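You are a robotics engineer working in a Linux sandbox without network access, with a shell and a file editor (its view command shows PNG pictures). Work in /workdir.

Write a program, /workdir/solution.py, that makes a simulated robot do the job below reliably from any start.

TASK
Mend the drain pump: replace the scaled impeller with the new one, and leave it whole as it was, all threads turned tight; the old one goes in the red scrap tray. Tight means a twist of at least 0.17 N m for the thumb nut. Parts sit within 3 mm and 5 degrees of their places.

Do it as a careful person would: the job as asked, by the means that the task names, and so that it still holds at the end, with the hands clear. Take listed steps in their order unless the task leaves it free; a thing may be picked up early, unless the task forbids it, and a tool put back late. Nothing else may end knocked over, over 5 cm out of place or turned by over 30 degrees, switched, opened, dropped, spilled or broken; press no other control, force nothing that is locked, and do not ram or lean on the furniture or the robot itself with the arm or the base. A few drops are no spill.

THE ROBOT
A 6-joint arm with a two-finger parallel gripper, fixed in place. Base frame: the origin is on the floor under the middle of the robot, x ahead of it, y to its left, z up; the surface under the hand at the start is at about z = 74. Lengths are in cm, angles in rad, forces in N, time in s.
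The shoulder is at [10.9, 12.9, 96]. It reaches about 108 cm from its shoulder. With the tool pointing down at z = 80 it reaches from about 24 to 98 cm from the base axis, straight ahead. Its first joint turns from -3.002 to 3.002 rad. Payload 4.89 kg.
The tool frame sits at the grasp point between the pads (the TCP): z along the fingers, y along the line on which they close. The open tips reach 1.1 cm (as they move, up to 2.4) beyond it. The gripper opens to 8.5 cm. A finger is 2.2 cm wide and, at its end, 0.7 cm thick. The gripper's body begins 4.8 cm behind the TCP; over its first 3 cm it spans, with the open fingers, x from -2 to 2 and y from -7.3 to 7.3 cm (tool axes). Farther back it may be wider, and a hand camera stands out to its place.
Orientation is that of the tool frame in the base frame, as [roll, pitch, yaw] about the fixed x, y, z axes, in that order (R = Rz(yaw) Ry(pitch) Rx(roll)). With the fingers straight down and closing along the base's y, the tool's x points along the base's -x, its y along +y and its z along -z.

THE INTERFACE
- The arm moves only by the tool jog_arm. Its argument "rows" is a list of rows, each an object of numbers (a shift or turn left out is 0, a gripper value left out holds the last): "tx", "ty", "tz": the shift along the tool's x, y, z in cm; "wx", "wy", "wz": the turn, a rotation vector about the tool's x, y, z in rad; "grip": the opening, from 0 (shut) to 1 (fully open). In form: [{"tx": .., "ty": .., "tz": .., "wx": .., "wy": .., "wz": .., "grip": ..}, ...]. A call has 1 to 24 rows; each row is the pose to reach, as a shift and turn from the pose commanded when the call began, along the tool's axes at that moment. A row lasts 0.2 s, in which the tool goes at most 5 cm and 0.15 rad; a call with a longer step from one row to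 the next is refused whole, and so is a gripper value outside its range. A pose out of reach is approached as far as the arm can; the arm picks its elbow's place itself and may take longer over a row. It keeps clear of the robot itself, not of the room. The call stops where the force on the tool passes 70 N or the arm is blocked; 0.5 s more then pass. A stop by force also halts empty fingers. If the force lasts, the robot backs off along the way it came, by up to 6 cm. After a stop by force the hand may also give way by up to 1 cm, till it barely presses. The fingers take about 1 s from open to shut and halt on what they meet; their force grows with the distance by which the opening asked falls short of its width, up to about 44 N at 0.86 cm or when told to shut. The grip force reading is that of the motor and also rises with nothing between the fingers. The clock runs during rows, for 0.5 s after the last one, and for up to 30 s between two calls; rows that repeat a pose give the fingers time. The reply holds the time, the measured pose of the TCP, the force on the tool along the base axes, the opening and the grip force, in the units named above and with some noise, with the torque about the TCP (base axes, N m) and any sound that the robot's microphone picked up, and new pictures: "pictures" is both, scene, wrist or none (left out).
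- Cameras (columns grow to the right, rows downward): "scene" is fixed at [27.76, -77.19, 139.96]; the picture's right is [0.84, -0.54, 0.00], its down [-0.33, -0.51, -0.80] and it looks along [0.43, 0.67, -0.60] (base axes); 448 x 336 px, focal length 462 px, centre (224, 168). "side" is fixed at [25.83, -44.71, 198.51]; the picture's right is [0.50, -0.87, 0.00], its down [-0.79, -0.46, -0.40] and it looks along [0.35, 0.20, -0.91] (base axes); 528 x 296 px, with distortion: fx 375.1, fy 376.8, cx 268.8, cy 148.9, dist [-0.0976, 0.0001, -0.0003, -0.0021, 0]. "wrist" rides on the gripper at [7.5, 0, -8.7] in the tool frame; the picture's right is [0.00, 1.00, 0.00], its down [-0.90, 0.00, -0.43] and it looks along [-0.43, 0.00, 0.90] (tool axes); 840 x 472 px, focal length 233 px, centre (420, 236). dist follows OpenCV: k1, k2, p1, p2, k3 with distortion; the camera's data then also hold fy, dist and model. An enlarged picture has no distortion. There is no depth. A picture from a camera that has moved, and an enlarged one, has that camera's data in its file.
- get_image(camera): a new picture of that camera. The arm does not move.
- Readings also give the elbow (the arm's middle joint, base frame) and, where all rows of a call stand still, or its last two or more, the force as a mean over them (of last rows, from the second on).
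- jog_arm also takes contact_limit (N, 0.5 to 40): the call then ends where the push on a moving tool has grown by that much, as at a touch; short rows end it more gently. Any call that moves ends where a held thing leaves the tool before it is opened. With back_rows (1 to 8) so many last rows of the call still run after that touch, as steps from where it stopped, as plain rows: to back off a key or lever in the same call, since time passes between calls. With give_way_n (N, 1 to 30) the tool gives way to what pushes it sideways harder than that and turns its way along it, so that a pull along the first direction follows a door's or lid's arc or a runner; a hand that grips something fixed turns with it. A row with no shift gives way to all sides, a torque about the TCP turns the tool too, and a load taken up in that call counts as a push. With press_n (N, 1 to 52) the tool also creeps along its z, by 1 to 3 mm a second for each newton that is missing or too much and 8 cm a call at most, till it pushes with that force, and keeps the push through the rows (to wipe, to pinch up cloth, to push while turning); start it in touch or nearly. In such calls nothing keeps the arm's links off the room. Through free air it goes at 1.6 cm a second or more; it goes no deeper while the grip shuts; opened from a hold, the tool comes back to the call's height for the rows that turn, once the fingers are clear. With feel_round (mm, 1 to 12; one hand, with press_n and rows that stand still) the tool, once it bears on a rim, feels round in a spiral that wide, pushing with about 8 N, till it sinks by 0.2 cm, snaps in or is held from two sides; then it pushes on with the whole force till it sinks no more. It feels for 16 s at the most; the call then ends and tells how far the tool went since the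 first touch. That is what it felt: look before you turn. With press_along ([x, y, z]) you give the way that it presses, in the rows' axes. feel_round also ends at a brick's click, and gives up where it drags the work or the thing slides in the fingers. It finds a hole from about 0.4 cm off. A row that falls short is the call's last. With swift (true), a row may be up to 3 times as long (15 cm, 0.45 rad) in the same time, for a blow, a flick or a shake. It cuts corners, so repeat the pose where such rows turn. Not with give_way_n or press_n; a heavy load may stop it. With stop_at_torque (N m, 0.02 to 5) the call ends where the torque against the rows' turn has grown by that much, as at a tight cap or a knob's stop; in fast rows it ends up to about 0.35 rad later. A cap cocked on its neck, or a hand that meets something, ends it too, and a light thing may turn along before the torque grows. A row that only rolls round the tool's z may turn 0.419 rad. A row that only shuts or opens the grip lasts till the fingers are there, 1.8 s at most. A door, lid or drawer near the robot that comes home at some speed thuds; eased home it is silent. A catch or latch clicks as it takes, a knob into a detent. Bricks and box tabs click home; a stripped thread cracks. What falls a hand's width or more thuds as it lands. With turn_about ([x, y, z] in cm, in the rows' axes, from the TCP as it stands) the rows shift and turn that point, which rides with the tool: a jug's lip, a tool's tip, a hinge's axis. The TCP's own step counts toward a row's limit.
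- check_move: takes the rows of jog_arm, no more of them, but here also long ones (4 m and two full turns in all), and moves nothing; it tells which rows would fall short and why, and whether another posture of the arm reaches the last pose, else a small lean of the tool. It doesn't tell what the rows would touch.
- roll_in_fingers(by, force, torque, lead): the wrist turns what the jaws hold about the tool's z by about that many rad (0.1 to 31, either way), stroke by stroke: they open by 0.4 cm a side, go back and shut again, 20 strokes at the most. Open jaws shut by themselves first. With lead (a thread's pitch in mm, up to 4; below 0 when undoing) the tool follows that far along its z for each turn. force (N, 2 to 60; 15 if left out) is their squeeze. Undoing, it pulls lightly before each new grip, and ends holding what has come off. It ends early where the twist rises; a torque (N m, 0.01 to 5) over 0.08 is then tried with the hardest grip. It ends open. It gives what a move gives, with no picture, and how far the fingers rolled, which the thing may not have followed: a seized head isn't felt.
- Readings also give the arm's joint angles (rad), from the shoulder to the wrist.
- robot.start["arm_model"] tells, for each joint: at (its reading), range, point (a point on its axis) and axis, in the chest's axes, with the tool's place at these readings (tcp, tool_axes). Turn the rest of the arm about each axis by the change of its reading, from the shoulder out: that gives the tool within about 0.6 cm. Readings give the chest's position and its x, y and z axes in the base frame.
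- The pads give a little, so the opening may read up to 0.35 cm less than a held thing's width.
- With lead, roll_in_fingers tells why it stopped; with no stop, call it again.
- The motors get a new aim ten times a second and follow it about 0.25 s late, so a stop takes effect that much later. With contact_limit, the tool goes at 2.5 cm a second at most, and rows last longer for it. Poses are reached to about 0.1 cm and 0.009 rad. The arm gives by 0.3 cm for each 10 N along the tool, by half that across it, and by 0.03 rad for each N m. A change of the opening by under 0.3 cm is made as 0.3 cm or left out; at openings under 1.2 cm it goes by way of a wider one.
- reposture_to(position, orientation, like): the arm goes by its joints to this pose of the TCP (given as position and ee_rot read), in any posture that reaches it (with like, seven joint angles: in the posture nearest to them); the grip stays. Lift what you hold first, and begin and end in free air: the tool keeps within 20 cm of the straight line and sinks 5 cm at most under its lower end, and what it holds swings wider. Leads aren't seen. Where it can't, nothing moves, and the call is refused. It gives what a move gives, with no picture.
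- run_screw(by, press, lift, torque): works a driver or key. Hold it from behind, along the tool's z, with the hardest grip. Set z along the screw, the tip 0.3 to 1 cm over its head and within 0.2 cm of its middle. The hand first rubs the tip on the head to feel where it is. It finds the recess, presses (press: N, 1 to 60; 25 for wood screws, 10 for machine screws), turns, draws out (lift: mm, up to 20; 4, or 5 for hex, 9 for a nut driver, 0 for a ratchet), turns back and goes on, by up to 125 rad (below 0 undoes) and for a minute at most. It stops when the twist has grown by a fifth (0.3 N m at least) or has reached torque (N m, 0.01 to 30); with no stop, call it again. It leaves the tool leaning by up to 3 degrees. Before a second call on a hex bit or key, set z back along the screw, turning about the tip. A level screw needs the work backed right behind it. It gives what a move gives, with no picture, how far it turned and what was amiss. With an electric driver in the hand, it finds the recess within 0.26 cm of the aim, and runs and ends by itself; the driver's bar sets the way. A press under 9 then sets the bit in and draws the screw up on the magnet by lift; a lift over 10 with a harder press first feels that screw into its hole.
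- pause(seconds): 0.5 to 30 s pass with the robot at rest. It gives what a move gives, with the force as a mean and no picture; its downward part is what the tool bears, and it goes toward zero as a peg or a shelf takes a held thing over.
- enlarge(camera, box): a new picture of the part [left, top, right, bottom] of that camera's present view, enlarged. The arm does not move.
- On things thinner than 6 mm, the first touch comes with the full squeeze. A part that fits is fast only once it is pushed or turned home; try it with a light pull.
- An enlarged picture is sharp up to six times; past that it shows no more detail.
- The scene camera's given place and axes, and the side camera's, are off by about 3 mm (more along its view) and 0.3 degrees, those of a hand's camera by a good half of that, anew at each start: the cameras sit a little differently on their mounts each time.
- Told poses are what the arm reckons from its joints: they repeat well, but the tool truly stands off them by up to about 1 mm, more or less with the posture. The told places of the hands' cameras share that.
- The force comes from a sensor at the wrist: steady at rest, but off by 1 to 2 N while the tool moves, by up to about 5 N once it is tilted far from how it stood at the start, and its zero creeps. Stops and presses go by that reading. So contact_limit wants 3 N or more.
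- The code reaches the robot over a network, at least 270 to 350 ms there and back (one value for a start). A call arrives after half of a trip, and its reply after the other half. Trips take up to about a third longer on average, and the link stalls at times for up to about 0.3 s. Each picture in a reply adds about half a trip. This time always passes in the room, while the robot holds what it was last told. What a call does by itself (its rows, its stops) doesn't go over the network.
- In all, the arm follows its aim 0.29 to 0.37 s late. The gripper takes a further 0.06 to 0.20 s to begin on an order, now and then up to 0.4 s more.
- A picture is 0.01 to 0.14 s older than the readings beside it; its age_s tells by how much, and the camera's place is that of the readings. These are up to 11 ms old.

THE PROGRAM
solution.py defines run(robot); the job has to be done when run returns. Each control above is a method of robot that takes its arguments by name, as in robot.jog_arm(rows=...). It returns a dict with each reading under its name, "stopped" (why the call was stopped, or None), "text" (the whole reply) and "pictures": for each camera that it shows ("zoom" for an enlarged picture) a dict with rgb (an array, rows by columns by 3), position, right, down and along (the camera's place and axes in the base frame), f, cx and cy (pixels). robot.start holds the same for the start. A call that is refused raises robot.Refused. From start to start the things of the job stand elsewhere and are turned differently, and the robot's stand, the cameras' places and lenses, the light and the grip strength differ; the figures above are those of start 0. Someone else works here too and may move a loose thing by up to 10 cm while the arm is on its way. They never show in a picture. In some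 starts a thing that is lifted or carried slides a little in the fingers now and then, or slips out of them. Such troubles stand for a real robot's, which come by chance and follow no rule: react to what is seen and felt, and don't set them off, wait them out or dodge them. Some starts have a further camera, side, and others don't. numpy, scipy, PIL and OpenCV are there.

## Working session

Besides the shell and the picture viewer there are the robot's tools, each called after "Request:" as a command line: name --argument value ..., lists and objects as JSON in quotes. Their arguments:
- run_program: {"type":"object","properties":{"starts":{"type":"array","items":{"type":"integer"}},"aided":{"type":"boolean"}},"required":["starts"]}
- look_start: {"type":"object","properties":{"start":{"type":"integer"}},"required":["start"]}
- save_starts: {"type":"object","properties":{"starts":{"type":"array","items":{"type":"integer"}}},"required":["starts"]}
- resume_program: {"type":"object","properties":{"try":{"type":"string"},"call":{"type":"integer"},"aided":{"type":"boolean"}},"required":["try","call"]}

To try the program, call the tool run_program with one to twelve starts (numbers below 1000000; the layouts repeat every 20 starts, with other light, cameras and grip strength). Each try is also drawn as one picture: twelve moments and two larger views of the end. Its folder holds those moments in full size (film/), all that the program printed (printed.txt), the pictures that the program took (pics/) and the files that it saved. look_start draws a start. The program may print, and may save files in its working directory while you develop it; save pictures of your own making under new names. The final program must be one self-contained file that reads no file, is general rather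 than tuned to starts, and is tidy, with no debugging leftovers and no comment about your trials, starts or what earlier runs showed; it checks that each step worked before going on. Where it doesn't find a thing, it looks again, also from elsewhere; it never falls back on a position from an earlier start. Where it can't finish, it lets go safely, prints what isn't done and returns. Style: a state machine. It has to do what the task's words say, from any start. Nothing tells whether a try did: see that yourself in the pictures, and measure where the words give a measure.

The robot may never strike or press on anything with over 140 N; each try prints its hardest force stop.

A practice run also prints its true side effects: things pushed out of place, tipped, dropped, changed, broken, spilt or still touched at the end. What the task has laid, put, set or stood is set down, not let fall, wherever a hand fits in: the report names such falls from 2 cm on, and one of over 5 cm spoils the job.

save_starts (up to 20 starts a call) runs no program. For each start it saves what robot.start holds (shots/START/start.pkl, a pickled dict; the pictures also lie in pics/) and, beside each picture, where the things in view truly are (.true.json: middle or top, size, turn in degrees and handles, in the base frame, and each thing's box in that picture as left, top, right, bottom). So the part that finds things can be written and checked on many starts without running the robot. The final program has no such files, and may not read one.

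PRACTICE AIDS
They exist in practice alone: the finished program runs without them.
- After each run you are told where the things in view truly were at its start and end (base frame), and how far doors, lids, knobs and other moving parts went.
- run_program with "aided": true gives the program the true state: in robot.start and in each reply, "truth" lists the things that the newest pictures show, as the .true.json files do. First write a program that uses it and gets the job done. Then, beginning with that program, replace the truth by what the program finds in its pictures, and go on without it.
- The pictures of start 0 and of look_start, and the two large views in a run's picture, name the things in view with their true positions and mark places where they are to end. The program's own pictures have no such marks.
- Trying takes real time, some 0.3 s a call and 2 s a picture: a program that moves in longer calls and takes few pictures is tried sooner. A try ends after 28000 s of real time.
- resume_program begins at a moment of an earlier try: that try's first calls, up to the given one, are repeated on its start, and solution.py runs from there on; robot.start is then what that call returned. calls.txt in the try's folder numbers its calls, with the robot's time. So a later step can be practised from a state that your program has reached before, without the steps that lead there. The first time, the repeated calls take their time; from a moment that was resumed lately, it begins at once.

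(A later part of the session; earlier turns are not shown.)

```bash
cd /workdir && cat src/c_eye.py src/d_fit.py src/d_sweep.py src/d_shapes.py
```

```text
# ---------------------------------------------------------------------------- shapes

class Shape:
    """A thing as its sharp edges and as the solids that may hide them, in its own frame.

    rings are (z, radius) round the z axis; lines are pairs of points; drums are cylinders
    (radius, bottom, top) on the z axis, whose outlines count as edges too; blocks are pairs of
    corners; limbs are further shapes, each with its pose.
    """

    def __init__(self, rings=(), lines=(), drums=(), blocks=(), limbs=()):
        self.rings, self.lines, self.drums, self.blocks = rings, lines, drums, blocks
        self.limbs = [(shape, pose, inverse(pose)) for shape, pose in limbs if pose is not None]

    def skin(self, spacing=0.35):
        """Points all over the solids' surfaces."""
        def box(low, high):
            ticks = [np.linspace(a, b, 2 + int((b - a) / spacing)) for a, b in zip(low, high)]
            grid = np.stack(np.meshgrid(*ticks), -1).reshape(-1, 3)
            return grid[((grid == low) | (grid == high)).any(1)]

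        points = [box(low, high) for low, high in self.blocks]
        for radius, bottom, top in self.drums:
            grid = box((-radius, -radius, bottom), (radius, radius, top))
            grid[:, :2] *= radius / np.maximum(radius, np.hypot(grid[:, :1], grid[:, 1:2]))
            points.append(grid)
        return np.vstack(points + [apply(pose, shape.skin(spacing)) for shape, pose, _ in self.limbs])

    def hides(self, points, eye):
        """Which points lie behind one of the solids as seen from eye."""
        rays = (eye - points) / np.linalg.norm(eye - points, axis=1, keepdims=True) + 1e-9
        hidden = np.zeros(len(points), bool)
        for low, high in self.blocks:
            ends = (np.add([low, high], [[0.01], [-0.01]])[:, None] - points) / rays
            hidden |= ends.max(0).min(1) > np.maximum(ends.min(0).max(1), 0.1)
        for radius, bottom, top in self.drums:
            ends = (np.array([[bottom + 0.01], [top - 0.01]]) - points[:, 2]) / rays[:, 2]
            square = (rays[:, :2] ** 2).sum(1)
            nearest = -(points[:, :2] * rays[:, :2]).sum(1) / square
            chord = np.sqrt(np.maximum(0, nearest ** 2 + ((radius - 0.02) ** 2 - (points[:, :2] ** 2).sum(1)) / square))
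            hidden |= np.minimum(ends.max(0), nearest + chord) > np.maximum(ends.min(0), nearest - chord).clip(0.1)
        for shape, _, into in self.limbs:
            hidden |= shape.hides(apply(into, points), apply(into, eye))
        return hidden

    def outline(self, eye, spacing):
        """Points on all edges, hidden or not, and the edges' directions there."""
        points, directions, lines = [np.zeros((0, 3))], [np.zeros((0, 3))], list(self.lines)
        for z, radius in self.rings:
            angles = np.linspace(0, 2 * math.pi, round(6.3 * math.sqrt(radius) / spacing), endpoint=False)
            points.append(np.c_[radius * np.cos(angles), radius * np.sin(angles), z + 0 * angles])
            directions.append(np.c_[-np.sin(angles), np.cos(angles), 0 * angles])
        for radius, bottom, top in self.drums:
            if gap(eye, (0, 0)) > 1.2 * radius and top - bottom > 0.5:
                for side in (-1, 1):
                    angle = math.atan2(eye[1], eye[0]) + side * math.acos(radius / gap(eye, (0, 0)))
                    lines.append([(radius * math.cos(angle), radius * math.sin(angle), z) for z in (bottom, top)])
        for start, end in np.array(lines, float).reshape(-1, 2, 3):
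            along, view = end - start, (start - eye) / np.linalg.norm(start - eye)
            count = round(math.sqrt(max(0.0, along @ along - (along @ view) ** 2)) / spacing)
            points.append(start + along * ((np.arange(count) + 0.5) / max(count, 1))[:, None])
            directions.append(np.tile(along / np.linalg.norm(along), (count, 1)))
        for shape, pose, into in self.limbs:
            more, ways = shape.outline(apply(into, eye), spacing)
            points.append(apply(pose, more))
            directions.append(ways @ into[:3, :3])
        return np.vstack(points), np.vstack(directions)

    def edges(self, eye, spacing=0.12):
        """Points on the edges that eye sees, and the edges' directions there."""
        points, directions = self.outline(eye, spacing)
        seen = ~self.hides(points, eye)
        return points[seen], directions[seen]


# ---------------------------------------------------------------------------- pictures

def tones(rgb, blur):
    """Brightness and two opposed colours, on a log scale so that the exposure drops out."""
    red, green, blue = np.log(cv2.GaussianBlur(rgb, (0, 0), blur) + 20).transpose(2, 0, 1)
    return np.dstack([(red + green + blue) / 3, red - green, (red + green) / 2 - blue])


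def sample(image, pixels, outside=None):
    """The image at these pixels; beyond its border, the value outside or else the nearest one."""
    pixels = np.clip(pixels, -9, 9999).astype(np.float32)
    border = cv2.BORDER_REPLICATE if outside is None else cv2.BORDER_CONSTANT
    return cv2.remap(image, pixels, None, cv2.INTER_LINEAR, None, border, outside or 0)


class Picture:
    """A picture with its camera; mount corrects the camera's told pose, and screen stands in its way."""

    def __init__(self, data, mount=np.eye(4), screen=Shape()):
        self.rgb, self.screen = np.asarray(data['rgb'], np.float32), screen
        axes = np.array([data['right'], data['down'], data['along']], float).T
        self.told = frame(data['position'], Rotation.from_matrix(axes).as_matrix())
        self.pose = self.told @ mount
        self.focal, self.centre = data['f'], np.array([data['cx'], data['cy']], float)
        self.size = np.array(self.rgb.shape[1::-1])
        self.fine = tones(self.rgb, 1.0)
        self.grain = 0.002 + 2.0 * np.median(np.linalg.norm(np.diff(self.fine[::3], axis=1), axis=2))

    @property
    def eye(self):
        return self.pose[:3, 3]

    def project(self, points):
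        local = (np.asarray(points, float) - self.eye) @ self.pose[:3, :3]
        return self.centre - 0.5 + self.focal * local[..., :2] / np.maximum(local[..., 2:], 1e-3)

    def at_height(self, pixels, z):
        flat = (np.asarray(pixels) + 0.5 - self.centre) / self.focal
        rays = flat @ self.pose[:3, :2].T + self.pose[:3, 2]
        return self.eye + rays * (z - self.eye[2]) / np.minimum(rays[..., 2:], -1e-3)

    def shows(self, points, margin=2):
        pixels = self.project(points)
        return np.all((pixels >= margin) & (pixels < self.size - 1 - margin), axis=-1)

    def trace(self, points, directions):
        """Where points on edges are in the picture, and the unit normals of the edges there."""
        pixels = self.project(points)
        normals = (self.project(points + 0.01 * directions) - pixels) @ [[0, -1], [1, 0]]
        return pixels, normals / (np.linalg.norm(normals, axis=1, keepdims=True) + 1e-12)


def edge_candidates(picture, pixels, normals, reach, count=5):
    """The strongest edges across each pixel within reach: their offsets, and weights from 0 to 1."""
    offsets = np.arange(-reach, reach + 1.0)
    across = pixels[:, None] + normals[:, None] * offsets[:, None]
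    along = (normals @ [[0, 1], [-1, 0]])[:, None]
    bands = np.array([sample(picture.fine, across + along * side) for side in (-2, 0, 2)])
    steep = np.linalg.norm(np.gradient(bands.mean(0), axis=1), axis=2)
    strength = np.maximum(steep - 0.2 * np.linalg.norm(bands[2] - bands[0], axis=2), 0)
    before, here, after = steep[:, :-2], steep[:, 1:-1], steep[:, 2:]
    peaks = strength[:, 1:-1] * ((here > before) & (here >= after))
    places = offsets[1:-1] + 0.5 * (before - after) / np.minimum(before - 2 * here + after, -1e-9)
    best = np.argsort(-peaks, axis=1)[:, :count]
    peaks = np.take_along_axis(peaks, best, 1)
    return np.take_along_axis(places, best, 1), peaks ** 2 / (peaks ** 2 + picture.grain ** 2)


def fit(pictures, shape, pose, spread, about=np.eye(4)):
    """Shifts and turns pose, by about spread at most, till the shape's edges lie on the pictures'.

    spread is taken along and round the axes of about, a frame that rides with the shape. Gives the
    pose, and the share of edges found.
    """
    def changed(step):
        return pose @ about @ nudge(step) @ inverse(about)

    def evidence(picture, narrowing):
        points, directions = shape.edges(apply(inverse(pose), picture.eye))
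        keep = picture.shows(apply(pose, points)) & ~picture.screen.hides(apply(pose, points), picture.eye)
        if keep.sum() < max(20, 0.35 * len(keep)):
            return None
        points = points[keep]
        pixels, normals = picture.trace(apply(pose, points), directions[keep] @ pose[:3, :3].T)
        slopes = np.array([((picture.project(apply(changed(step), points)) - pixels) * normals).sum(1)
                           for step in np.diag(1e-3 * spread)]).T / 1e-3
        reach = int(min(narrowing * np.abs(slopes).sum(1).max() + 5, 90))
        return slopes, *edge_candidates(picture, pixels, normals, reach), [reach]

    def support(steps, width):
        return weights * np.exp(-0.5 * (((steps @ slopes.T)[..., None] - places) / width) ** 2)

    spread, quality = np.asarray(spread, float), 0.0
    scatter = np.random.default_rng(0).uniform(-1, 1, (600, 6))
    scatter[0] = 0
    for narrowing in (1.0, 0.25):
        seen = [found for found in (evidence(picture, narrowing) for picture in pictures) if found]
        if 2 * len(seen) <= len(pictures):
            return pose, 0.0
        slopes, places, weights, reaches = map(np.concatenate, zip(*seen))
        widest = max(1.2, reaches.max() / 12)
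        steps = narrowing * scatter
        steps = steps[np.argsort(-support(steps, widest).max(2).sum(1))[:6]]
        for width in np.geomspace(widest, 1.2, 6).repeat(2):
            backing = support(steps, width)
            pull, target = backing.max(2), places[np.arange(len(places)), backing.argmax(2)]
            normal = np.einsum('sn,ni,nj->sij', pull, slopes, slopes) + 8 * width ** 2 * np.eye(6)
            steps = np.linalg.solve(normal, ((pull * target) @ slopes)[..., None])[..., 0]
        found = support(steps, 1.5).max(2).mean(1)
        pose, quality = changed(steps[found.argmax()] * spread), found.max()
    return pose, quality


def bearing_field(picture, point, coarseness):
    """At each pixel the normal of the edge there, as a doubled angle, of length 0 to 1."""
    scale = coarseness * picture.focal / np.linalg.norm(point - picture.eye)
    image = tones(picture.rgb, max(0.6, 0.05 * scale))
    dx, dy = (cv2.Sobel(image, cv2.CV_32F, *order) / 8 for order in ((1, 0), (0, 1)))
    tensor = np.dstack([(dx * dx - dy * dy).sum(2), 2 * (dx * dy).sum(2), (dx * dx + dy * dy).sum(2)])
    tensor = cv2.GaussianBlur(tensor, (0, 0), max(0.6, 0.07 * scale))
    return tensor[..., :2] / (tensor[..., 2:] + 3 * np.median(tensor[..., 2]) + 1e-6)


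def lattice(half, step, tall=0.0):
    """Shifts that fill a square, or a box that reaches tall up and down."""
    level, upward = (np.arange(-round(size / step), round(size / step) + 1) * step for size in (half, tall))
    return np.stack(np.meshgrid(level, level, upward), -1).reshape(-1, 3)


def sweep(pictures, shape, poses, shifts, coarseness=1.0):
    """Tries each pose at all these shifts. Gives (score, pose) for each at its best, best first."""
    fields = [bearing_field(picture, poses[0][:3, 3], coarseness) for picture in pictures]
    found = []
    for pose in poses:
        scores = np.zeros(len(shifts))
        for picture, field in zip(pictures, fields):
            points, directions = shape.edges(apply(inverse(pose), picture.eye), spacing=0.3)
            points = apply(pose, points)
            _, normals = picture.trace(points, directions @ pose[:3, :3].T)
            doubled = np.c_[normals[:, 0] ** 2 - normals[:, 1] ** 2, 2 * normals.prod(1)].astype(np.float32)
            x, y, z = (np.add.outer(*both, dtype=np.float32) for both in
                       zip((shifts @ picture.pose[:3, :3]).T, apply(inverse(picture.pose), points).T))
            pixels = np.dstack([x / z, y / z]) * np.float32(picture.focal) + np.float32(picture.centre - 0.5)
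            scores += sample(field, pixels, outside=0).reshape(len(shifts), -1) @ doubled.ravel() / len(points)
        found.append((scores.max() / len(pictures), frame(shifts[scores.argmax()]) @ pose))
    return sorted(found, key=lambda item: -item[0])


# ---------------------------------------------------------------------------- the things

BENCH = 74.0
SEAT = BENCH + 6.0          # where the housing stands on the pump
STUD_Y = 5.2                # the studs are on the pump's y axis; its spout points along -x
SIDES = (-1, 1)


def centred(x, y, bottom, top):
    """A block of these half sizes round the z axis."""
    return (-x, -y, bottom), (x, y, top)


def pair(shape, y, z=0.0):
    """Limbs for a shape on both sides, the second one turned round."""
    return [(shape, upright(0, y, z)), (shape, upright(0, -y, z, math.pi))]


NUT = Shape(rings=[(4.4, 1.1), (0.05, 0.75), (1.1, 0.75), (0, 0.25), (3.0, 1.1)],
            drums=[(0.75, 0.05, 1.1), (0.55, 1.5, 3.1), (1.25, 3.15, 4.15), (1.1, 4.15, 4.4)])
HOUSING_BODY = Shape(rings=[(6.1, 1.14), (6.1, 1.44), (3.24, 3.3), (0.1, 3.5), (0, 3.0)],
                     drums=[(3.5, 0.1, 2.85), (3.25, 2.85, 3.2), (1.46, 3.3, 6.1)])
EAR = Shape(rings=[(0.58, 0.29), (0.58, 0.89), (0, 0.29), (0, 0.89)], drums=[(0.88, 0.02, 0.5)],
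            lines=[((s * 0.76, -1.5, z), (s * 0.76, -0.6, z)) for s in SIDES for z in (0, 0.56)],
            blocks=[((-0.74, -1.8, 0), (0.74, 0, 0.55))])
SPOUT = Shape(rings=[(5.9, 0.9), (5.9, 0.7)], drums=[(0.98, 3.5, 5.85)])
HOUSING = Shape(limbs=[(HOUSING_BODY, frame()), (SPOUT, frame((0, 0, 1.6), turn((0, -math.pi / 2, 0))))]
                + pair(EAR, STUD_Y))
ROTOR = Shape(rings=[(0.15, 2.22), (2.28, 0.71), (0, 0.33), (0, 0.68)], drums=[(0.72, 0.2, 2.28), (2.0, 0.02, 0.14)])
VANE = Shape(lines=[((0.9, s * 0.1, 1.28), (2.15, s * 0.1, 1.28)) for s in SIDES] + [((2.2, 0, 0.2), (2.2, 0, 1.28))],
             blocks=[((0, -0.1, 0.02), (2.18, 0.1, 1.28))])
IMPELLER = Shape(limbs=[(ROTOR, frame())] + [(VANE, upright(0, 0, 0, n * math.pi / 2)) for n in range(4)])
CLOSED_PUMP = Shape(limbs=[(HOUSING, frame())] + pair(NUT, STUD_Y, 0.6))
PUMP_BODY = Shape(drums=[(3.4, -1.3, 0), (0.3, 0, 1.9)], limbs=pair(Shape(drums=[(0.25, 0, 1.6)]), STUD_Y),
                  blocks=[centred(6.3, 8, -6, -4.8), centred(2.8, 3.1, -4.8, -1.2), centred(1.7, 4.2, -4.8, -1.3),
                          ((2.6, -2.4, -4.8), (4.9, 2.4, -1.5)), centred(0.9, 6.1, -0.6, 0)])
TRAY = Shape(blocks=[centred(5, 4.25, -0.4, 0), ((4.7, -4.25, 0), (5, 4.25, 2.6)), ((-5, -4.25, 0), (-4.7, 4.25, 2.6))],
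             limbs=pair(Shape(blocks=[centred(5, 0.15, 0, 2.6)]), 4.1))
WRIST = Shape(drums=[(4.5, -20, -8)], blocks=[((5.5, -4.6, -12), (9.5, 4.6, -7.5))])


def fingertips(opening):
    """How far the fingers reach beyond the TCP at this opening."""
    return 2.4 - 1.3 * (opening / 8.5) ** 3


def fingers(opening):
    """The two fingers with their links at this opening, in the tool's frame."""
    tip = fingertips(opening)
    finger = Shape(blocks=[((-1.15, -0.05, -5), (1.15, 0.8, tip)), ((-1.15, 0, -5), (1.15, 1.3, tip - 1.2)),
                           ((-2, 0.3, -8), (2, 2.5, tip - 3.5))])
    return Shape(blocks=[centred(2, 7.3, -8, -4.5)], limbs=pair(finger, opening / 2))


class Relief:
    """The height of the things on the bench over each spot, each thing widened by a margin."""

    CELL, CELLS = 0.25, 480

    def __init__(self, points, middle, margin):
        self.corner = middle[:2] - self.CELL * self.CELLS / 2
        heights = np.full((self.CELLS, self.CELLS), BENCH, np.float32)
        np.maximum.at(heights, self.cells(points), points[:, 2])
        size = 2 * round(margin / self.CELL) + 1
        self.heights = cv2.dilate(cv2.morphologyEx(heights, cv2.MORPH_CLOSE, np.ones((3, 3))),
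                                  cv2.getStructuringElement(cv2.MORPH_ELLIPSE, (size, size)))

    def cells(self, points):
        index = np.clip(((points[..., :2] - self.corner) / self.CELL).astype(int), 0, self.CELLS - 1)
        return index[..., 0], index[..., 1]

    def clearance(self, points):
        """By how much these points could sink before one of them touches."""
        return (points[..., 2] - self.heights[self.cells(points)]).min(-1)
```

```bash
cd /workdir && cat src/e_pose.py src/e_calib.py src/f_plan.py
```

```text
def attitudes(count):
    """Turns that point the z axis in so many directions, evenly spread."""
    tilts = np.arccos(1 - 2 * np.arange(count) / (count - 1))
    return [frame(axes=turn(UP * 2.39996 * n) @ turn((0, tilt, 0))) for n, tilt in enumerate(tilts)]


def find_pose(pictures, part, point, half):
    """The pose of a part that lies anyhow with its middle near point, and the share of edges found."""
    middle = frame((0, 0, part.height / 2))
    poses = [frame(point) @ attitude @ inverse(middle) for attitude in attitudes(300)]
    guesses = []
    for _, pose in sweep(pictures, part.core, poses, lattice(half, half / 6, half), coarseness=half):
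        if all(pose[:3, 2] @ other[:3, 2] < 0.92 for other in guesses) and len(guesses) < 5:
            guesses.append(pose)
    found = []
    for pose in guesses:
        pose = fit(pictures, part.core, pose, (0.3, 0.3, 0.3, 0.12, 0.12, 0), middle)[0]
        pose = sweep(pictures, part.shape, [pose @ spin for spin in part.turns()], lattice(0.1, 0.1, 0.1))[0][1]
        found.append(fit(pictures, part.shape, pose, (0.15, 0.15, 0.15, 0.06, 0.06, 0.1 * bool(part.period)), middle))
    return max(found, key=lambda item: item[1])


def changed_places(before, after, points, size):
    """Those of the points where a thing of this size has come or gone between two sets of like views."""
    votes = np.ones(points.shape[:2])
    for old, new in zip(before, after):
        bench = new.at_height(np.dstack(np.meshgrid(*map(np.arange, new.size))), BENCH + 1)
        change = new.fine - sample(old.fine, old.project(bench))
        change = np.linalg.norm((change - np.median(change, axis=(0, 1))) * (1, 2.5, 2.5), axis=2)
        change = cv2.morphologyEx(np.float32(change / 0.4).clip(0, 1), cv2.MORPH_OPEN, np.ones((5, 5)))
        near, far = (cv2.GaussianBlur(change, (0, 0), blur * size * new.focal / (new.eye[2] - BENCH)) for blur in (1, 3))
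        seen = new.shows(points) & ~new.screen.hides(points.reshape(-1, 3), new.eye).reshape(votes.shape)
        votes *= np.where(seen, sample(near - far, new.project(points)).clip(0.02), 0.1)
    votes, points = votes.ravel() ** (1 / len(after)), points.reshape(-1, 3)
    votes *= 1 - 0.02 * (points[:, 2] - BENCH)
    places = []
    while votes.max() > 0.11 and len(places) < 4:
        places.append(points[votes.argmax()])
        _dbg.append(round(float(votes.max()), 2))
        votes[np.linalg.norm(points - places[-1], axis=1) < 4 * size] = 0
    return places
_dbg=[]


def calibrate(pictures, pump):
    """From views of the closed pump all round: the camera's error on its mount, and the pump's pose."""
    marks = np.array([(0, -STUD_Y, 5.0), (0, STUD_Y, 5.0), (0, 0, 6.1)])
    seen = []
    for picture in pictures:
        pose, quality = fit(picture, CLOSED_PUMP, pump, (0.6, 0.6, 0.4, 0, 0, 0.06))
        if quality > 0.3:
            seen.append((picture, apply(inverse(picture.pose) @ pose, marks)))
    if len(seen) < len(pictures) - 1:
        return None

    def misses(values):
        mount, pose = nudge(values[:6]), pump @ upright(*values[6:8], 0, values[8])
        result = [0.03 * values[:6] / np.repeat([0.25, 0.004], 3)]
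        for picture, found in seen:
            local = apply(inverse(picture.told @ mount) @ pose, marks)
            result.append((local[:, :2] * found[:, 2:] / local[:, 2:] - found[:, :2]).ravel())
        return np.concatenate(result)

    solved = least_squares(misses, np.zeros(9), loss='soft_l1', f_scale=0.03, x_scale='jac')
    if np.median(np.abs(solved.fun)) > 0.05:
        return None
    return nudge(solved.x[:6]), pump @ upright(*solved.x[6:8], 0, solved.x[8])


def plan_view(picture, centre, half, step=0.25):
    """The picture laid flat on a level grid about the pose centre: its tones, and the grid's points."""
    ticks = np.arange(-half, half, step)
    points = apply(centre, np.dstack([*np.meshgrid(ticks, ticks), np.zeros((len(ticks),) * 2)]))
    return tones(sample(picture.rgb, picture.project(points), outside=0), 0.7), points


def find_tray(picture, near, half):
    """The pose of the red tray's floor, or None."""
    view, points = plan_view(picture, upright(near[0], near[1], BENCH + 3), half)
    red = cv2.morphologyEx((view[..., 1] > 0.6).astype(np.uint8), cv2.MORPH_CLOSE, np.ones((5, 5)))
    best = None
    for outline in cv2.findContours(red, cv2.RETR_EXTERNAL, cv2.CHAIN_APPROX_NONE)[0]:
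        middle, sides, degrees = cv2.minAreaRect(points[outline[:, 0, 1], outline[:, 0, 0], :2].astype(np.float32))
        misfit = abs(max(sides) - 10) + abs(min(sides) - 8.5)
        if min(sides) > 6 and max(sides) < 16 and (best is None or misfit < best[0]):
            best = misfit, upright(*middle, BENCH + 0.4, math.radians(degrees + 90 * (sides[1] > sides[0])))


def bare_bench(picture, centre, half):
    """Points of a grid on the bench, and how far each is from anything that isn't bare wood."""
    view, points = plan_view(picture, centre, half)
    middle = view[len(view) // 4:-len(view) // 4, len(view) // 4:-len(view) // 4]
    wood = np.median(middle.reshape(-1, 3), axis=0)
    steep = np.linalg.norm(np.dstack(np.gradient(view, axis=(0, 1))), axis=2)
    other = (steep > 0.07) | (view[..., 2] < 0.4 * wood[2]) | (view[..., 1] > wood[1] + 0.3)
    bare = cv2.medianBlur((~other).astype(np.uint8), 3)
    bare[[0, -1]] = bare[:, [0, -1]] = 0
    return points, cv2.distanceTransform(bare, cv2.DIST_L2, 5) * 2 * half / len(view)


def warmth(picture, pose, points):
    """How much yellower than grey the picture is at these points of a thing."""
    return float(np.median(sample(picture.fine, picture.project(apply(pose, points))[None])[..., 2]))
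```

```bash
cd /workdir && cat src/g_job.py
```

```text
# ---------------------------------------------------------------------------- the job

class Setback(Exception):
    """A step didn't work; its state begins again with a fresh look."""


class Part:
    """A loose part: how it looks, how it is held, and where it was last seen."""

    def __init__(self, name, shape, core, radius, height, width, hold, grips, period):
        self.core = core
        self.name, self.shape, self.radius, self.height = name, shape, radius, height
        self.width, self.hold = width, hold     # the opening on it; the TCP's height over its foot
        self.grips = grips                      # the headings at which the fingers fit on it
        self.period = period                    # the turn after which it looks the same; 0 if round
        self.skin, self.pose = shape.skin(), None

    def turns(self):
        """Turns about its axis, close enough for one of them to match its edges."""
        angles = np.arange(0, self.period, 0.4 / self.radius) if self.period else [0.0]
        return [upright(0, 0, 0, angle) for angle in angles]


def thumb_nut():
    return Part('thumb nut', NUT, NUT, 1.25, 4.4, 2.48, 5.65, np.arange(12) * math.pi / 6, 0)


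def impeller(name):
    return Part(name, IMPELLER, ROTOR, 2.2, 2.4, 1.38, 3.9, np.arange(4) * math.pi / 2, math.pi / 2)


class Job:
    SEARCH_Z = BENCH + 36       # the TCP's heights: over the leaflets,
    SURVEY_Z = BENCH + 26       # for a view of the work place,
    PASS_Z = BENCH + 16         # and for the empty hand to pass over the pump
    CARRY_Z = BENCH + 3         # the least height of a carried part
    PITCH = 0.08
    STROKE = 5.2
    TRIES = 6

    def __init__(self, robot):
        self.robot, self.hand = robot, Hand(robot)
        self.lens = Picture(robot.start['pictures'].get('wrist') or self.ask_picture('wrist'))
        self.camera_on_tool = inverse(self.hand.pose) @ self.lens.told
        self.mount = np.eye(4)
        self.pump = self.tray = self.held = self.grasp = None
        self.nuts = {side: thumb_nut() for side in SIDES}
        self.housing = Part('housing', HOUSING, HOUSING_BODY, 6.1, 6.1, 3.0, 6.0, (np.arange(12) + 0.5) * math.pi / 6, 2 * math.pi)
        self.old, self.new = impeller('scaled impeller'), impeller('new impeller')
        self.parts = [*self.nuts.values(), self.housing, self.old, self.new]

    # ------------------------------------------------------------------ the state machine

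    def run(self):
        states = [('find the pump', self.find_pump),
                  ('take off the right thumb nut', lambda: self.remove_nut(-1)),
                  ('take off the left thumb nut', lambda: self.remove_nut(1)),
                  ('lift off the housing', self.remove_housing),
                  ('put the scaled impeller in the scrap tray', self.scrap_old),
                  ('fit the new impeller', self.fit_new),
                  ('put the housing back', self.fit_housing),
                  ('screw on the right thumb nut', lambda: self.fit_nut(-1)),
                  ('screw on the left thumb nut', lambda: self.fit_nut(1)),
                  ('tighten the left thumb nut', lambda: self.tighten(1)),
                  ('tighten the right thumb nut', lambda: self.tighten(-1)),
                  ('check the work', self.inspect)]
        state, setbacks = 0, [0] * len(states)
        while state < len(states) and setbacks[state] < self.TRIES:
            name, work = states[state]
            try:
                work()
                state += 1
            except (Setback, self.robot.Refused) as trouble:
                print(f'{name}: {trouble}')
                setbacks[state] += 1
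                self.let_go()
        self.withdraw()
        if state < len(states):
            print('Not done: ' + '; '.join(name for name, _ in states[state:]) + '.')
        else:
            print('The pump is mended.')

    # ------------------------------------------------------------------ the states

    def find_pump(self):
        guess = self.first_guess()
        bearing = math.atan2(*(guess - self.hand.shoulder)[1::-1])
        place = upright(guess[0], guess[1], 0, bearing)
        for x, y in ((0, 0), (-14, 0), (-4, -18), (-4, 18), (-20, -25), (-20, 25)):
            self.check(self.hand.hop(place @ downward(x, y, self.SEARCH_Z), self.SEARCH_Z))
            picture = self.picture()
            for _, body in sweep(picture, HOUSING_BODY, [place @ upright(x, y, SEAT)], 30)[:3]:
                score, pose = sweep(picture, CLOSED_PUMP, [body @ spin for spin in self.housing.turns()], 0.4)[0]
                if score > 0.4 and self.measure_pump(pose):
                    return
        raise Setback('it is not in sight')

    def measure_pump(self, pose):
        """Looks at the pump from all round, which also shows how the camera sits on the hand."""
        self.mount = np.eye(4)
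        self.check(self.hand.hop(pose @ downward(0, 0, self.SURVEY_Z - SEAT), self.SEARCH_Z))
        pictures = [self.zoom(apply(pose, (0, 0, 3)), 8)]
        pose, quality = max((fit(pictures[0], CLOSED_PUMP, pose @ upright(0, 0, 0, yaw), (0.8, 0.8, 0.4, 0, 0, 0.1))
                             for yaw in (0, math.pi)), key=lambda found: found[1])
        if quality < 0.45:
            return False
        pose = upright(*pose[:2, 3], SEAT, yaw_of(pose))
        self.check(self.hand.move(pose @ downward(0, 0, 11)))
        for wrist in (-2.35, -0.8, 0.8, 2.35):
            self.check(self.hand.roll(wrist - self.hand.wrist))
            pictures.append(self.zoom(apply(pose, (0, 0, 4)), 7.5))
        solved = calibrate(pictures, pose)
        if solved is None:
            return False
        self.mount, self.pump = solved
        self.housing.pose, self.old.pose = self.pump, raised(self.pump, 0.3)
        for side, nut in self.nuts.items():
            nut.pose = self.nut_seat(side)
        return True

    def remove_nut(self, side):
        nut = self.nuts[side]
        place = self.free_place(nut, (-12, 9 * side))
        if self.nut_on_stud(side) is not None:
            self.unscrew(side)
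        else:
            self.fetch(nut)
        self.set_down(place)

    def remove_housing(self):
        place = self.free_place(self.housing, (-16, 0))
        self.fetch(self.housing)
        self.set_down(place)

    def scrap_old(self):
        self.fetch(self.old)
        self.tray = self.locate_tray()
        self.set_down(upright(*self.tray[:3, 3], yaw_of(self.pump)))
        if not self.in_tray():
            raise Setback('it is not in the tray')

    def fit_new(self):
        seat = raised(self.pump, 0.3)
        height = self.height_on(self.new, seat, 1.7) if self.is_at(self.new, seat) else None
        if height is None:
            self.fetch(self.new)
            self.line_up(raised(seat, 2.3))
            self.check(self.hand.jog([np.zeros(6)] * 4, press_n=25, feel_round=3), 'felt', 'sank')
            self.release()
            self.new.pose = seat
            height = self.height_on(self.new, seat, 1.7)
        if height is not None and height > 0.1:
            self.press_home(raised(seat, height))
            height = self.height_on(self.new, seat, 1.7)
        if height is None or height > 0.15:
            raise Setback('it is not home on the shaft')

    def fit_housing(self):
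        self.fetch(self.housing)
        self.insert(self.pump, 2.2, 0.3)
        self.release()
        height = self.height_on(self.housing, self.pump, 1.8)
        if height is None or height > 0.15:
            raise Setback('it is not seated over the studs')

    def fit_nut(self, side):
        nut, seat = self.nuts[side], self.nut_seat(side)
        if not self.is_at(nut, seat) or self.nut_on_stud(side) is None:
            self.fetch(nut)
            self.insert(raised(seat, 0.5), 1.2, 0.25)
            self.release()
        if self.nut_on_stud(side) is None:
            raise Setback('it does not stand on its stud')
        self.screw_on(side)
        height = self.nut_on_stud(side)
        if height is None or height > 0.15:
            raise Setback('it has not run down its thread')

    def tighten(self, side):
        self.straddle(side, -2.0)
        for torque in (0.3, 0.24):
            self.hand.reply = self.robot.roll_in_fingers(by=3, lead=10 * self.PITCH, force=30, torque=torque)
            self.hand.resync()
            if 'torque asked for' in self.hand.reply['text']:
                self.release()
                return
        raise Setback('the twist asked for was not reached')

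    def inspect(self):
        self.fly(self.pump @ downward(0, 0, 12))
        pose, quality = fit(self.zoom(apply(self.pump, (0, 0, 4)), 7.5), CLOSED_PUMP, self.pump, (0.3, 0.3, 0.3, 0, 0, 0.05))
        if quality < 0.45 or np.linalg.norm(pose[:3, 3] - self.pump[:3, 3]) > 0.2:
            raise Setback('the pump does not look as it did')
        if not self.in_tray():
            self.scrap_old()

    # ------------------------------------------------------------------ the thumb nuts

    def nut_seat(self, side):
        return self.pump @ frame((0, side * STUD_Y, 0.6))

    def nut_on_stud(self, side):
        """How far over its seat the nut stands on this stud, or None if it isn't there."""
        return self.height_on(self.nuts[side], self.nut_seat(side), 1.0)

    def straddle(self, side, wrist):
        """Puts the open fingers round the nut's head, with the wrist wound to this angle."""
        nut = self.nuts[side]
        goal = self.nut_seat(side) @ downward(0, 0, nut.hold)
        goal = raised(goal, 0.5 * (nut.pose[2, 3] - self.nut_seat(side)[2, 3]))
        self.fly(raised(goal, 3.5), nut.width + 1.0)
        self.check(self.hand.roll(wrist - self.hand.wrist))
        goal = downward(*goal[:3, 3], yaw_of(self.hand.aim))
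        self.check(self.hand.settle(raised(goal, 2.0)))
        self.check(self.hand.move(goal, 0.5, contact_limit=8))
        self.check(self.hand.settle(goal))

    def unscrew(self, side):
        """Undoes the nut stroke by stroke, and ends holding it once a light pull lifts it."""
        nut, hand = self.nuts[side], self.hand
        self.straddle(side, self.STROKE / 2)
        rise = self.PITCH * self.STROKE / (2 * math.pi)
        for stroke in range(16):
            self.check(hand.roll(-self.STROKE, width=0, advance=-rise * (stroke < 8)))
            self.check_grip(nut)
            if stroke >= 6:
                rest, before = hand.aim, hand.feel()
                self.check(hand.move(raised(rest, 0.5), 0.25))
                if (before - hand.feel())[2] < 4:
                    self.check_grip(nut)
                    self.held, self.grasp = nut, inverse(downward(0, 0, nut.hold - 0.25))
                    return
                self.check(hand.move(rest, 0.25))
            self.check(hand.roll(self.STROKE, width=nut.width + 1.0))
        raise Setback('it does not come off its thread')

    def screw_on(self, side):
        """Runs the nut down stroke by stroke, pressing lightly, till the twist rises."""
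        nut, hand = self.nuts[side], self.hand
        self.straddle(side, -self.STROKE / 2)
        for _ in range(14):
            hand.grip(0)
            self.check_grip(nut)
            stopped = hand.roll(self.STROKE, advance=0.15, stop_at_torque=0.1)
            if stopped:
                break
            self.check(hand.roll(-self.STROKE, width=nut.width + 1.0, advance=-0.15))
        self.release()

    # ------------------------------------------------------------------ handling parts

    def check(self, stopped, *allowed):
        if stopped and not any(word in stopped for word in allowed):
            raise Setback(f'the move was stopped: {stopped}')

    def check_grip(self, part):
        if abs(self.hand.opening - part.width) > 0.3:
            raise Setback(f'the {part.name} is not in the fingers')

    def fly(self, goal, width=None):
        """Takes the empty hand to goal, over the pump unless it is close by already."""
        near = gap(goal[:3, 3], self.hand.aim[:3, 3]) < 1.0
        self.check(self.hand.hop(goal, goal[2, 3] if near else self.PASS_Z, width=width))

    def grip_pose(self, part, pose):
        """The tool's pose on the part, as near to the pump's heading as its grips allow."""
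        def cost(grip):
            tool = pose @ downward(0, 0, part.hold, grip)
            return (wrap(yaw_of(tool) - yaw_of(self.pump)) ** 2 + (wrap(grip) ** 2 if part is self.housing else 0)
                    + 10 * (abs(self.hand.wrist_at(tool)) > Hand.ROLL_LIMIT))
        return pose @ downward(0, 0, part.hold, min(part.grips, key=cost))

    def fetch(self, part):
        """Finds the part wherever it is, grips it and lifts it clear."""
        hand = self.hand
        self.locate(part)
        goal = self.grip_pose(part, part.pose)
        self.check(hand.settle(raised(goal, 2.5), width=part.width + 1.3))
        self.check(hand.move(goal, 0.5, contact_limit=8))
        self.check(hand.settle(goal))
        hand.grip(0)
        self.check_grip(part)
        self.held, self.grasp = part, inverse(goal) @ part.pose
        self.check(hand.move(raised(hand.aim, 2.5), 0.5))
        self.check_grip(part)

    def things(self, but=None):
        """Points all over the things that are known to be on the bench."""
        things = [(PUMP_BODY.skin(), self.pump), (TRAY.skin(), self.tray)]
        things += [(part.skin, part.pose) for part in self.parts if part is not but]
        return np.vstack([apply(pose, skin) for skin, pose in things if pose is not None])

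    def carry(self, goal):
        """Takes the held part to the pose goal: slowly, and no higher over things than it has to."""
        hand, tool = self.hand, goal @ inverse(self.grasp)
        relief = Relief(self.things(but=self.held), self.pump[:3, 3], 1.0)
        load = np.vstack([apply(self.grasp, self.held.skin), (fingers(hand.opening) + WRIST).skin()])
        way = [hand.aim] + hand.line(hand.aim, tool, 1.0)
        loads = [apply(pose, load) for pose in way]
        needs = [pose[2, 3] + max(1.0 - relief.clearance(points), self.CARRY_Z - points[:, 2].min())
                 for pose, points in zip(way, loads)]
        needs[0], needs[-1] = max(needs[0], hand.aim[2, 3]), max(needs[-1], tool[2, 3])
        apart = np.abs(np.subtract.outer(range(len(way)), range(len(way))))
        heights = (needs - 1.5 * np.maximum(apart - 1, 0)).max(1)
        way = [raised(pose, height - pose[2, 3]) for pose, height in zip(way, heights)]
        self.check(hand.move(way[0], 1.5))
        self.check(hand.follow(way[1:]))
        self.check(hand.move(tool, 1.5))
        self.check_grip(self.held)

    def nearest_turn(self, goal):
        """goal, turned as the held part's symmetry allows so that the tool faces the pump's way."""
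        off = wrap(yaw_of(self.pump) - yaw_of(goal @ inverse(self.grasp)))
        period = self.held.period
        return goal @ upright(0, 0, 0, off - wrap(off, period) if period else off)

    def line_up(self, goal):
        """Holds the part at the pose goal, allowing for how it is seen to sit in the fingers."""
        self.carry(self.nearest_turn(raised(goal, 0.8)))
        self.look_in_hand()
        tool = self.nearest_turn(goal) @ inverse(self.grasp)
        self.check(self.hand.settle(raised(tool, 0.3)))
        self.check(self.hand.move(tool, 0.3))

    def lower(self, depth):
        """Lowers the held part till it bears, by depth at most. Gives its pose then, or None."""
        stopped = self.hand.move(raised(self.hand.aim, -depth), 0.15, contact_limit=4)
        self.check_grip(self.held)
        return self.hand.pose @ self.grasp if stopped else None

    def set_down(self, place):
        part = self.held
        self.line_up(raised(place, 0.8))
        pose = self.lower(1.6)
        if pose is None or abs(pose[2, 3] - place[2, 3]) > 0.4:
            raise Setback(f'the {part.name} does not meet the surface where it should')
        self.release()
        part.pose = upright(*pose[:2, 3], place[2, 3], yaw_of(pose))

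    def insert(self, seat, lead, slack):
        """Lowers the held part onto its seat from lead above; if it catches, tries a little aside."""
        for x, y in ((0, 0), (0, 0), (0.12, 0), (-0.12, 0), (0, 0.12), (0, -0.12)):
            self.line_up(seat @ frame((x, y, lead)))
            pose = self.lower(lead + 0.5)
            if pose is not None and pose[2, 3] < seat[2, 3] + slack:
                self.held.pose = seat
                return
            self.check(self.hand.move(raised(self.hand.aim, lead), 0.5))
        raise Setback(f'the {self.held.name} does not go onto its place')

    def press_home(self, pose):
        """Pushes on the impeller's hub with the shut fingers."""
        goal = pose @ downward(0, 0, self.new.height + 2.4)
        self.check(self.hand.settle(raised(goal, 1.0), width=0))
        self.hand.move(raised(goal, -0.5), 0.15, contact_limit=4)
        self.hand.jog([np.zeros(6)] * 10, press_n=45)
        self.check(self.hand.move(raised(goal, 3), 1.0))

    def release(self):
        """Opens the fingers and lifts them clear."""
        width = (self.held.width if self.held else self.hand.opening) + 1.2
        self.hand.grip(width)
        self.held = None
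        self.hand.resync()
        self.check(self.hand.move(self.hand.aim @ frame((0, 0, -3.5)), 1.0))

    def let_go(self):
        """After a setback: stands down whatever is still held, and gets the fingers clear."""
        try:
            if self.held is not None and abs(self.hand.opening - self.held.width) < 0.3:
                self.held.pose = self.hand.pose @ self.grasp
                self.hand.move(raised(self.hand.aim, -14), 0.25, contact_limit=4)
                self.held.pose = self.hand.pose @ self.grasp
            elif self.held is not None:
                self.held.pose = self.hand.pose @ self.grasp
            self.release()
        except (Setback, self.robot.Refused) as trouble:
            print(f'letting go: {trouble}')

    def withdraw(self):
        self.hand.move(raised(self.hand.aim, max(0.0, self.SURVEY_Z - self.hand.aim[2, 3])))

    # ------------------------------------------------------------------ looking

    def ask_picture(self, camera):
        return self.robot.get_image(camera=camera)['pictures'][camera]

    def picture(self):
        return Picture(self.ask_picture('wrist'), self.mount)

    def zoom(self, point, half):
        """An enlarged wrist picture that shows half cm round the point."""
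        local = apply(inverse(self.hand.pose @ self.camera_on_tool), point)
        middle = self.lens.centre + self.lens.focal * local[:2] / local[2]
        reach = max(30.0, self.lens.focal * half / local[2])
        middle = np.clip(middle, 10, self.lens.size - 10)
        box = np.r_[np.maximum(middle - reach, 0), np.minimum(middle + reach, self.lens.size)]
        return Picture(self.robot.enlarge(camera='wrist', box=[int(v) for v in box])['pictures']['zoom'], self.mount)

    def look_round(self, point, half, height):
        """Three enlarged pictures of the point: from the front and from both sides."""
        pictures = []
        for heading in (-1.5, 0, 1.5):
            place = upright(point[0], point[1], 0, yaw_of(self.pump) + heading)
            self.hand.hop(place @ downward(-4, 0, height), height, width=Hand.FULL_OPENING)
            pictures.append(self.zoom(point, half))
        return pictures

    def screen(self):
        return fingers(self.hand.opening), self.hand.pose

    def first_guess(self):
        """Roughly where the work is: at the red tray, or else where the scene camera looks."""
        scene = Picture(self.ask_picture('scene'))
        middle = scene.at_height(scene.centre, BENCH)
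        for picture in (scene, self.lens):
            self.tray = find_tray(picture, middle, 55)
            if self.tray is not None:
                return self.tray[:3, 3]
        return middle

    def is_at(self, part, seat):
        return part.pose is not None and gap(part.pose[:3, 3], seat[:3, 3]) < 1.0

    def view(self, part, pose):
        """A close picture from straight over the part."""
        goal = self.grip_pose(part, pose)
        self.fly(raised(goal, max(4.5, BENCH + 10.5 - goal[2, 3])), part.width + 2.5)
        return self.zoom(apply(pose, (0, 0, part.height / 2)), part.radius + 2)

    def height_on(self, part, seat, most):
        """How far over its seat the part stands, or None if it isn't there."""
        picture = self.view(part, raised(seat, most / 2))
        pose, quality = fit(picture, part.shape, raised(seat, most / 2), (0.03, 0.03, most / 2 + 0.1, 0, 0, 0.08 * bool(part.period)), self.screen())
        if quality < 0.45:
            return None
        part.pose = pose
        return pose[2, 3] - seat[2, 3]

    def recognise(self, part, pose):
        """Looks closely for the part at about this pose; notes where it is if it is there."""
        picture = self.view(part, pose)
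        _, pose = sweep(picture, part.shape, [pose @ spin for spin in part.turns()], 1.0, step=0.1)[0]
        pose, quality = fit(picture, part.shape, pose, (0.3, 0.3, 0, 0, 0, 0.1 * bool(part.period)), self.screen())
        if quality < 0.45 or not self.colour_fits(part, picture, pose):
            return False
        part.pose = pose
        return True

    def colour_fits(self, part, picture, pose):
        """The two impellers differ only in their colour."""
        if part.shape is not IMPELLER:
            return True
        disc = [(x, y, 0.2) for x in (-1.1, 1.1) for y in (-1.1, 1.1)] + [(0, 0, 2.4)]
        return (warmth(picture, pose, disc) < 0.35) == (part is self.new)

    def locate(self, part):
        """Finds the part: where it was last seen, or else anywhere round the pump."""
        if part.pose is not None and self.recognise(part, upright(*part.pose[:3, 3], yaw_of(part.pose))):
            return
        others = [other.pose[:3, 3] for other in self.parts
                  if other is not part and other.shape is part.shape and other.pose is not None]
        for x, y in ((-5, 0), (10, -10), (-8, -18), (-8, 16), (-18, 0), (10, 10)):
            self.fly(self.pump @ downward(x, y, self.SURVEY_Z - SEAT), Hand.FULL_OPENING)
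            picture = self.picture()
            middle = self.pump @ upright(x, y, BENCH - SEAT)
            tried = list(others)
            for score, pose in sweep(picture, part.shape, [middle @ spin for spin in part.turns()], 25):
                if score < 0.42 or len(tried) > len(others) + 1:
                    break
                if all(gap(pose[:3, 3], point) > 2 for point in tried) and self.colour_fits(part, picture, pose):
                    tried.append(pose[:3, 3])
                    if self.recognise(part, pose):
                        return
        raise Setback(f'the {part.name} is not in sight')

    def look_in_hand(self):
        """Measures how the held part sits in the fingers."""
        part, tool = self.held, self.hand.pose
        pose = tool @ self.grasp
        picture = self.zoom(apply(pose, (0, 0, part.height / 2)), part.radius + 2)
        about = inverse(self.grasp) @ frame((0, 0, 1.5))
        pose, quality = fit(picture, part.shape, pose, (0.5, 0.08, 0.5, 0.01, 0.15, 0.15 * bool(part.period)),
                            self.screen(), about)
        if quality < 0.45:
            raise Setback(f'the {part.name} is not seen in the fingers')
        self.grasp = inverse(tool) @ pose

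    def free_place(self, part, wish):
        """A bare place on the bench in front of the pump, near wish in the pump's frame."""
        self.fly(self.pump @ downward(-12, 0, self.SURVEY_Z - SEAT), Hand.FULL_OPENING)
        points, bare = bare_bench(self.picture(), self.pump @ upright(-12, 0, BENCH - SEAT), 20)
        room = cKDTree(self.things(but=part)[:, :2]).query(points[..., :2])[0]
        local = apply(inverse(self.pump), points)
        cost = np.hypot(local[..., 0] - wish[0], local[..., 1] - wish[1])
        cost += 3 * np.maximum(0, part.radius + 1 - bare)
        cost[(room < max(4.5, part.radius + 1.5)) | (local[..., 0] > -10)] = np.inf
        if np.isinf(cost.min()):
            raise Setback('there is no bare place on the bench')
        return upright(*points[np.unravel_index(cost.argmin(), cost.shape)], yaw_of(self.pump))

    def locate_tray(self):
        """Finds the tray, and looks again from straight over it."""
        height = self.CARRY_Z + 7
        views = [apply(self.pump, (x, y, 0)) for x, y in ((0, 15), (-12, 12), (-12, -5), (0, -15), (0, 25))]
        near = views[0] if self.tray is None else self.tray[:3, 3]
        for _ in range(8):
            self.check(self.hand.hop(upright(*near[:2], 0, yaw_of(self.pump)) @ downward(7, 0, height), height))
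            tray = find_tray(self.picture(), near, 25)
            if tray is not None and gap(tray[:3, 3], near) < 2:
                return tray
            near = views.pop(0) if tray is None and views else near if tray is None else tray[:3, 3]
        raise Setback('the scrap tray is not in sight')

    def in_tray(self):
        """Whether the scaled impeller is seen to lie within the tray."""
        self.tray = self.locate_tray()
        picture = self.zoom(self.tray[:3, 3], 7)
        score, pose = sweep(picture, IMPELLER, [self.tray @ spin for spin in self.old.turns()], 3.0, step=0.15)[0]
        if score > 0.35:
            self.old.pose = pose
        return score > 0.35


def run(robot):
    Job(robot).run()
```

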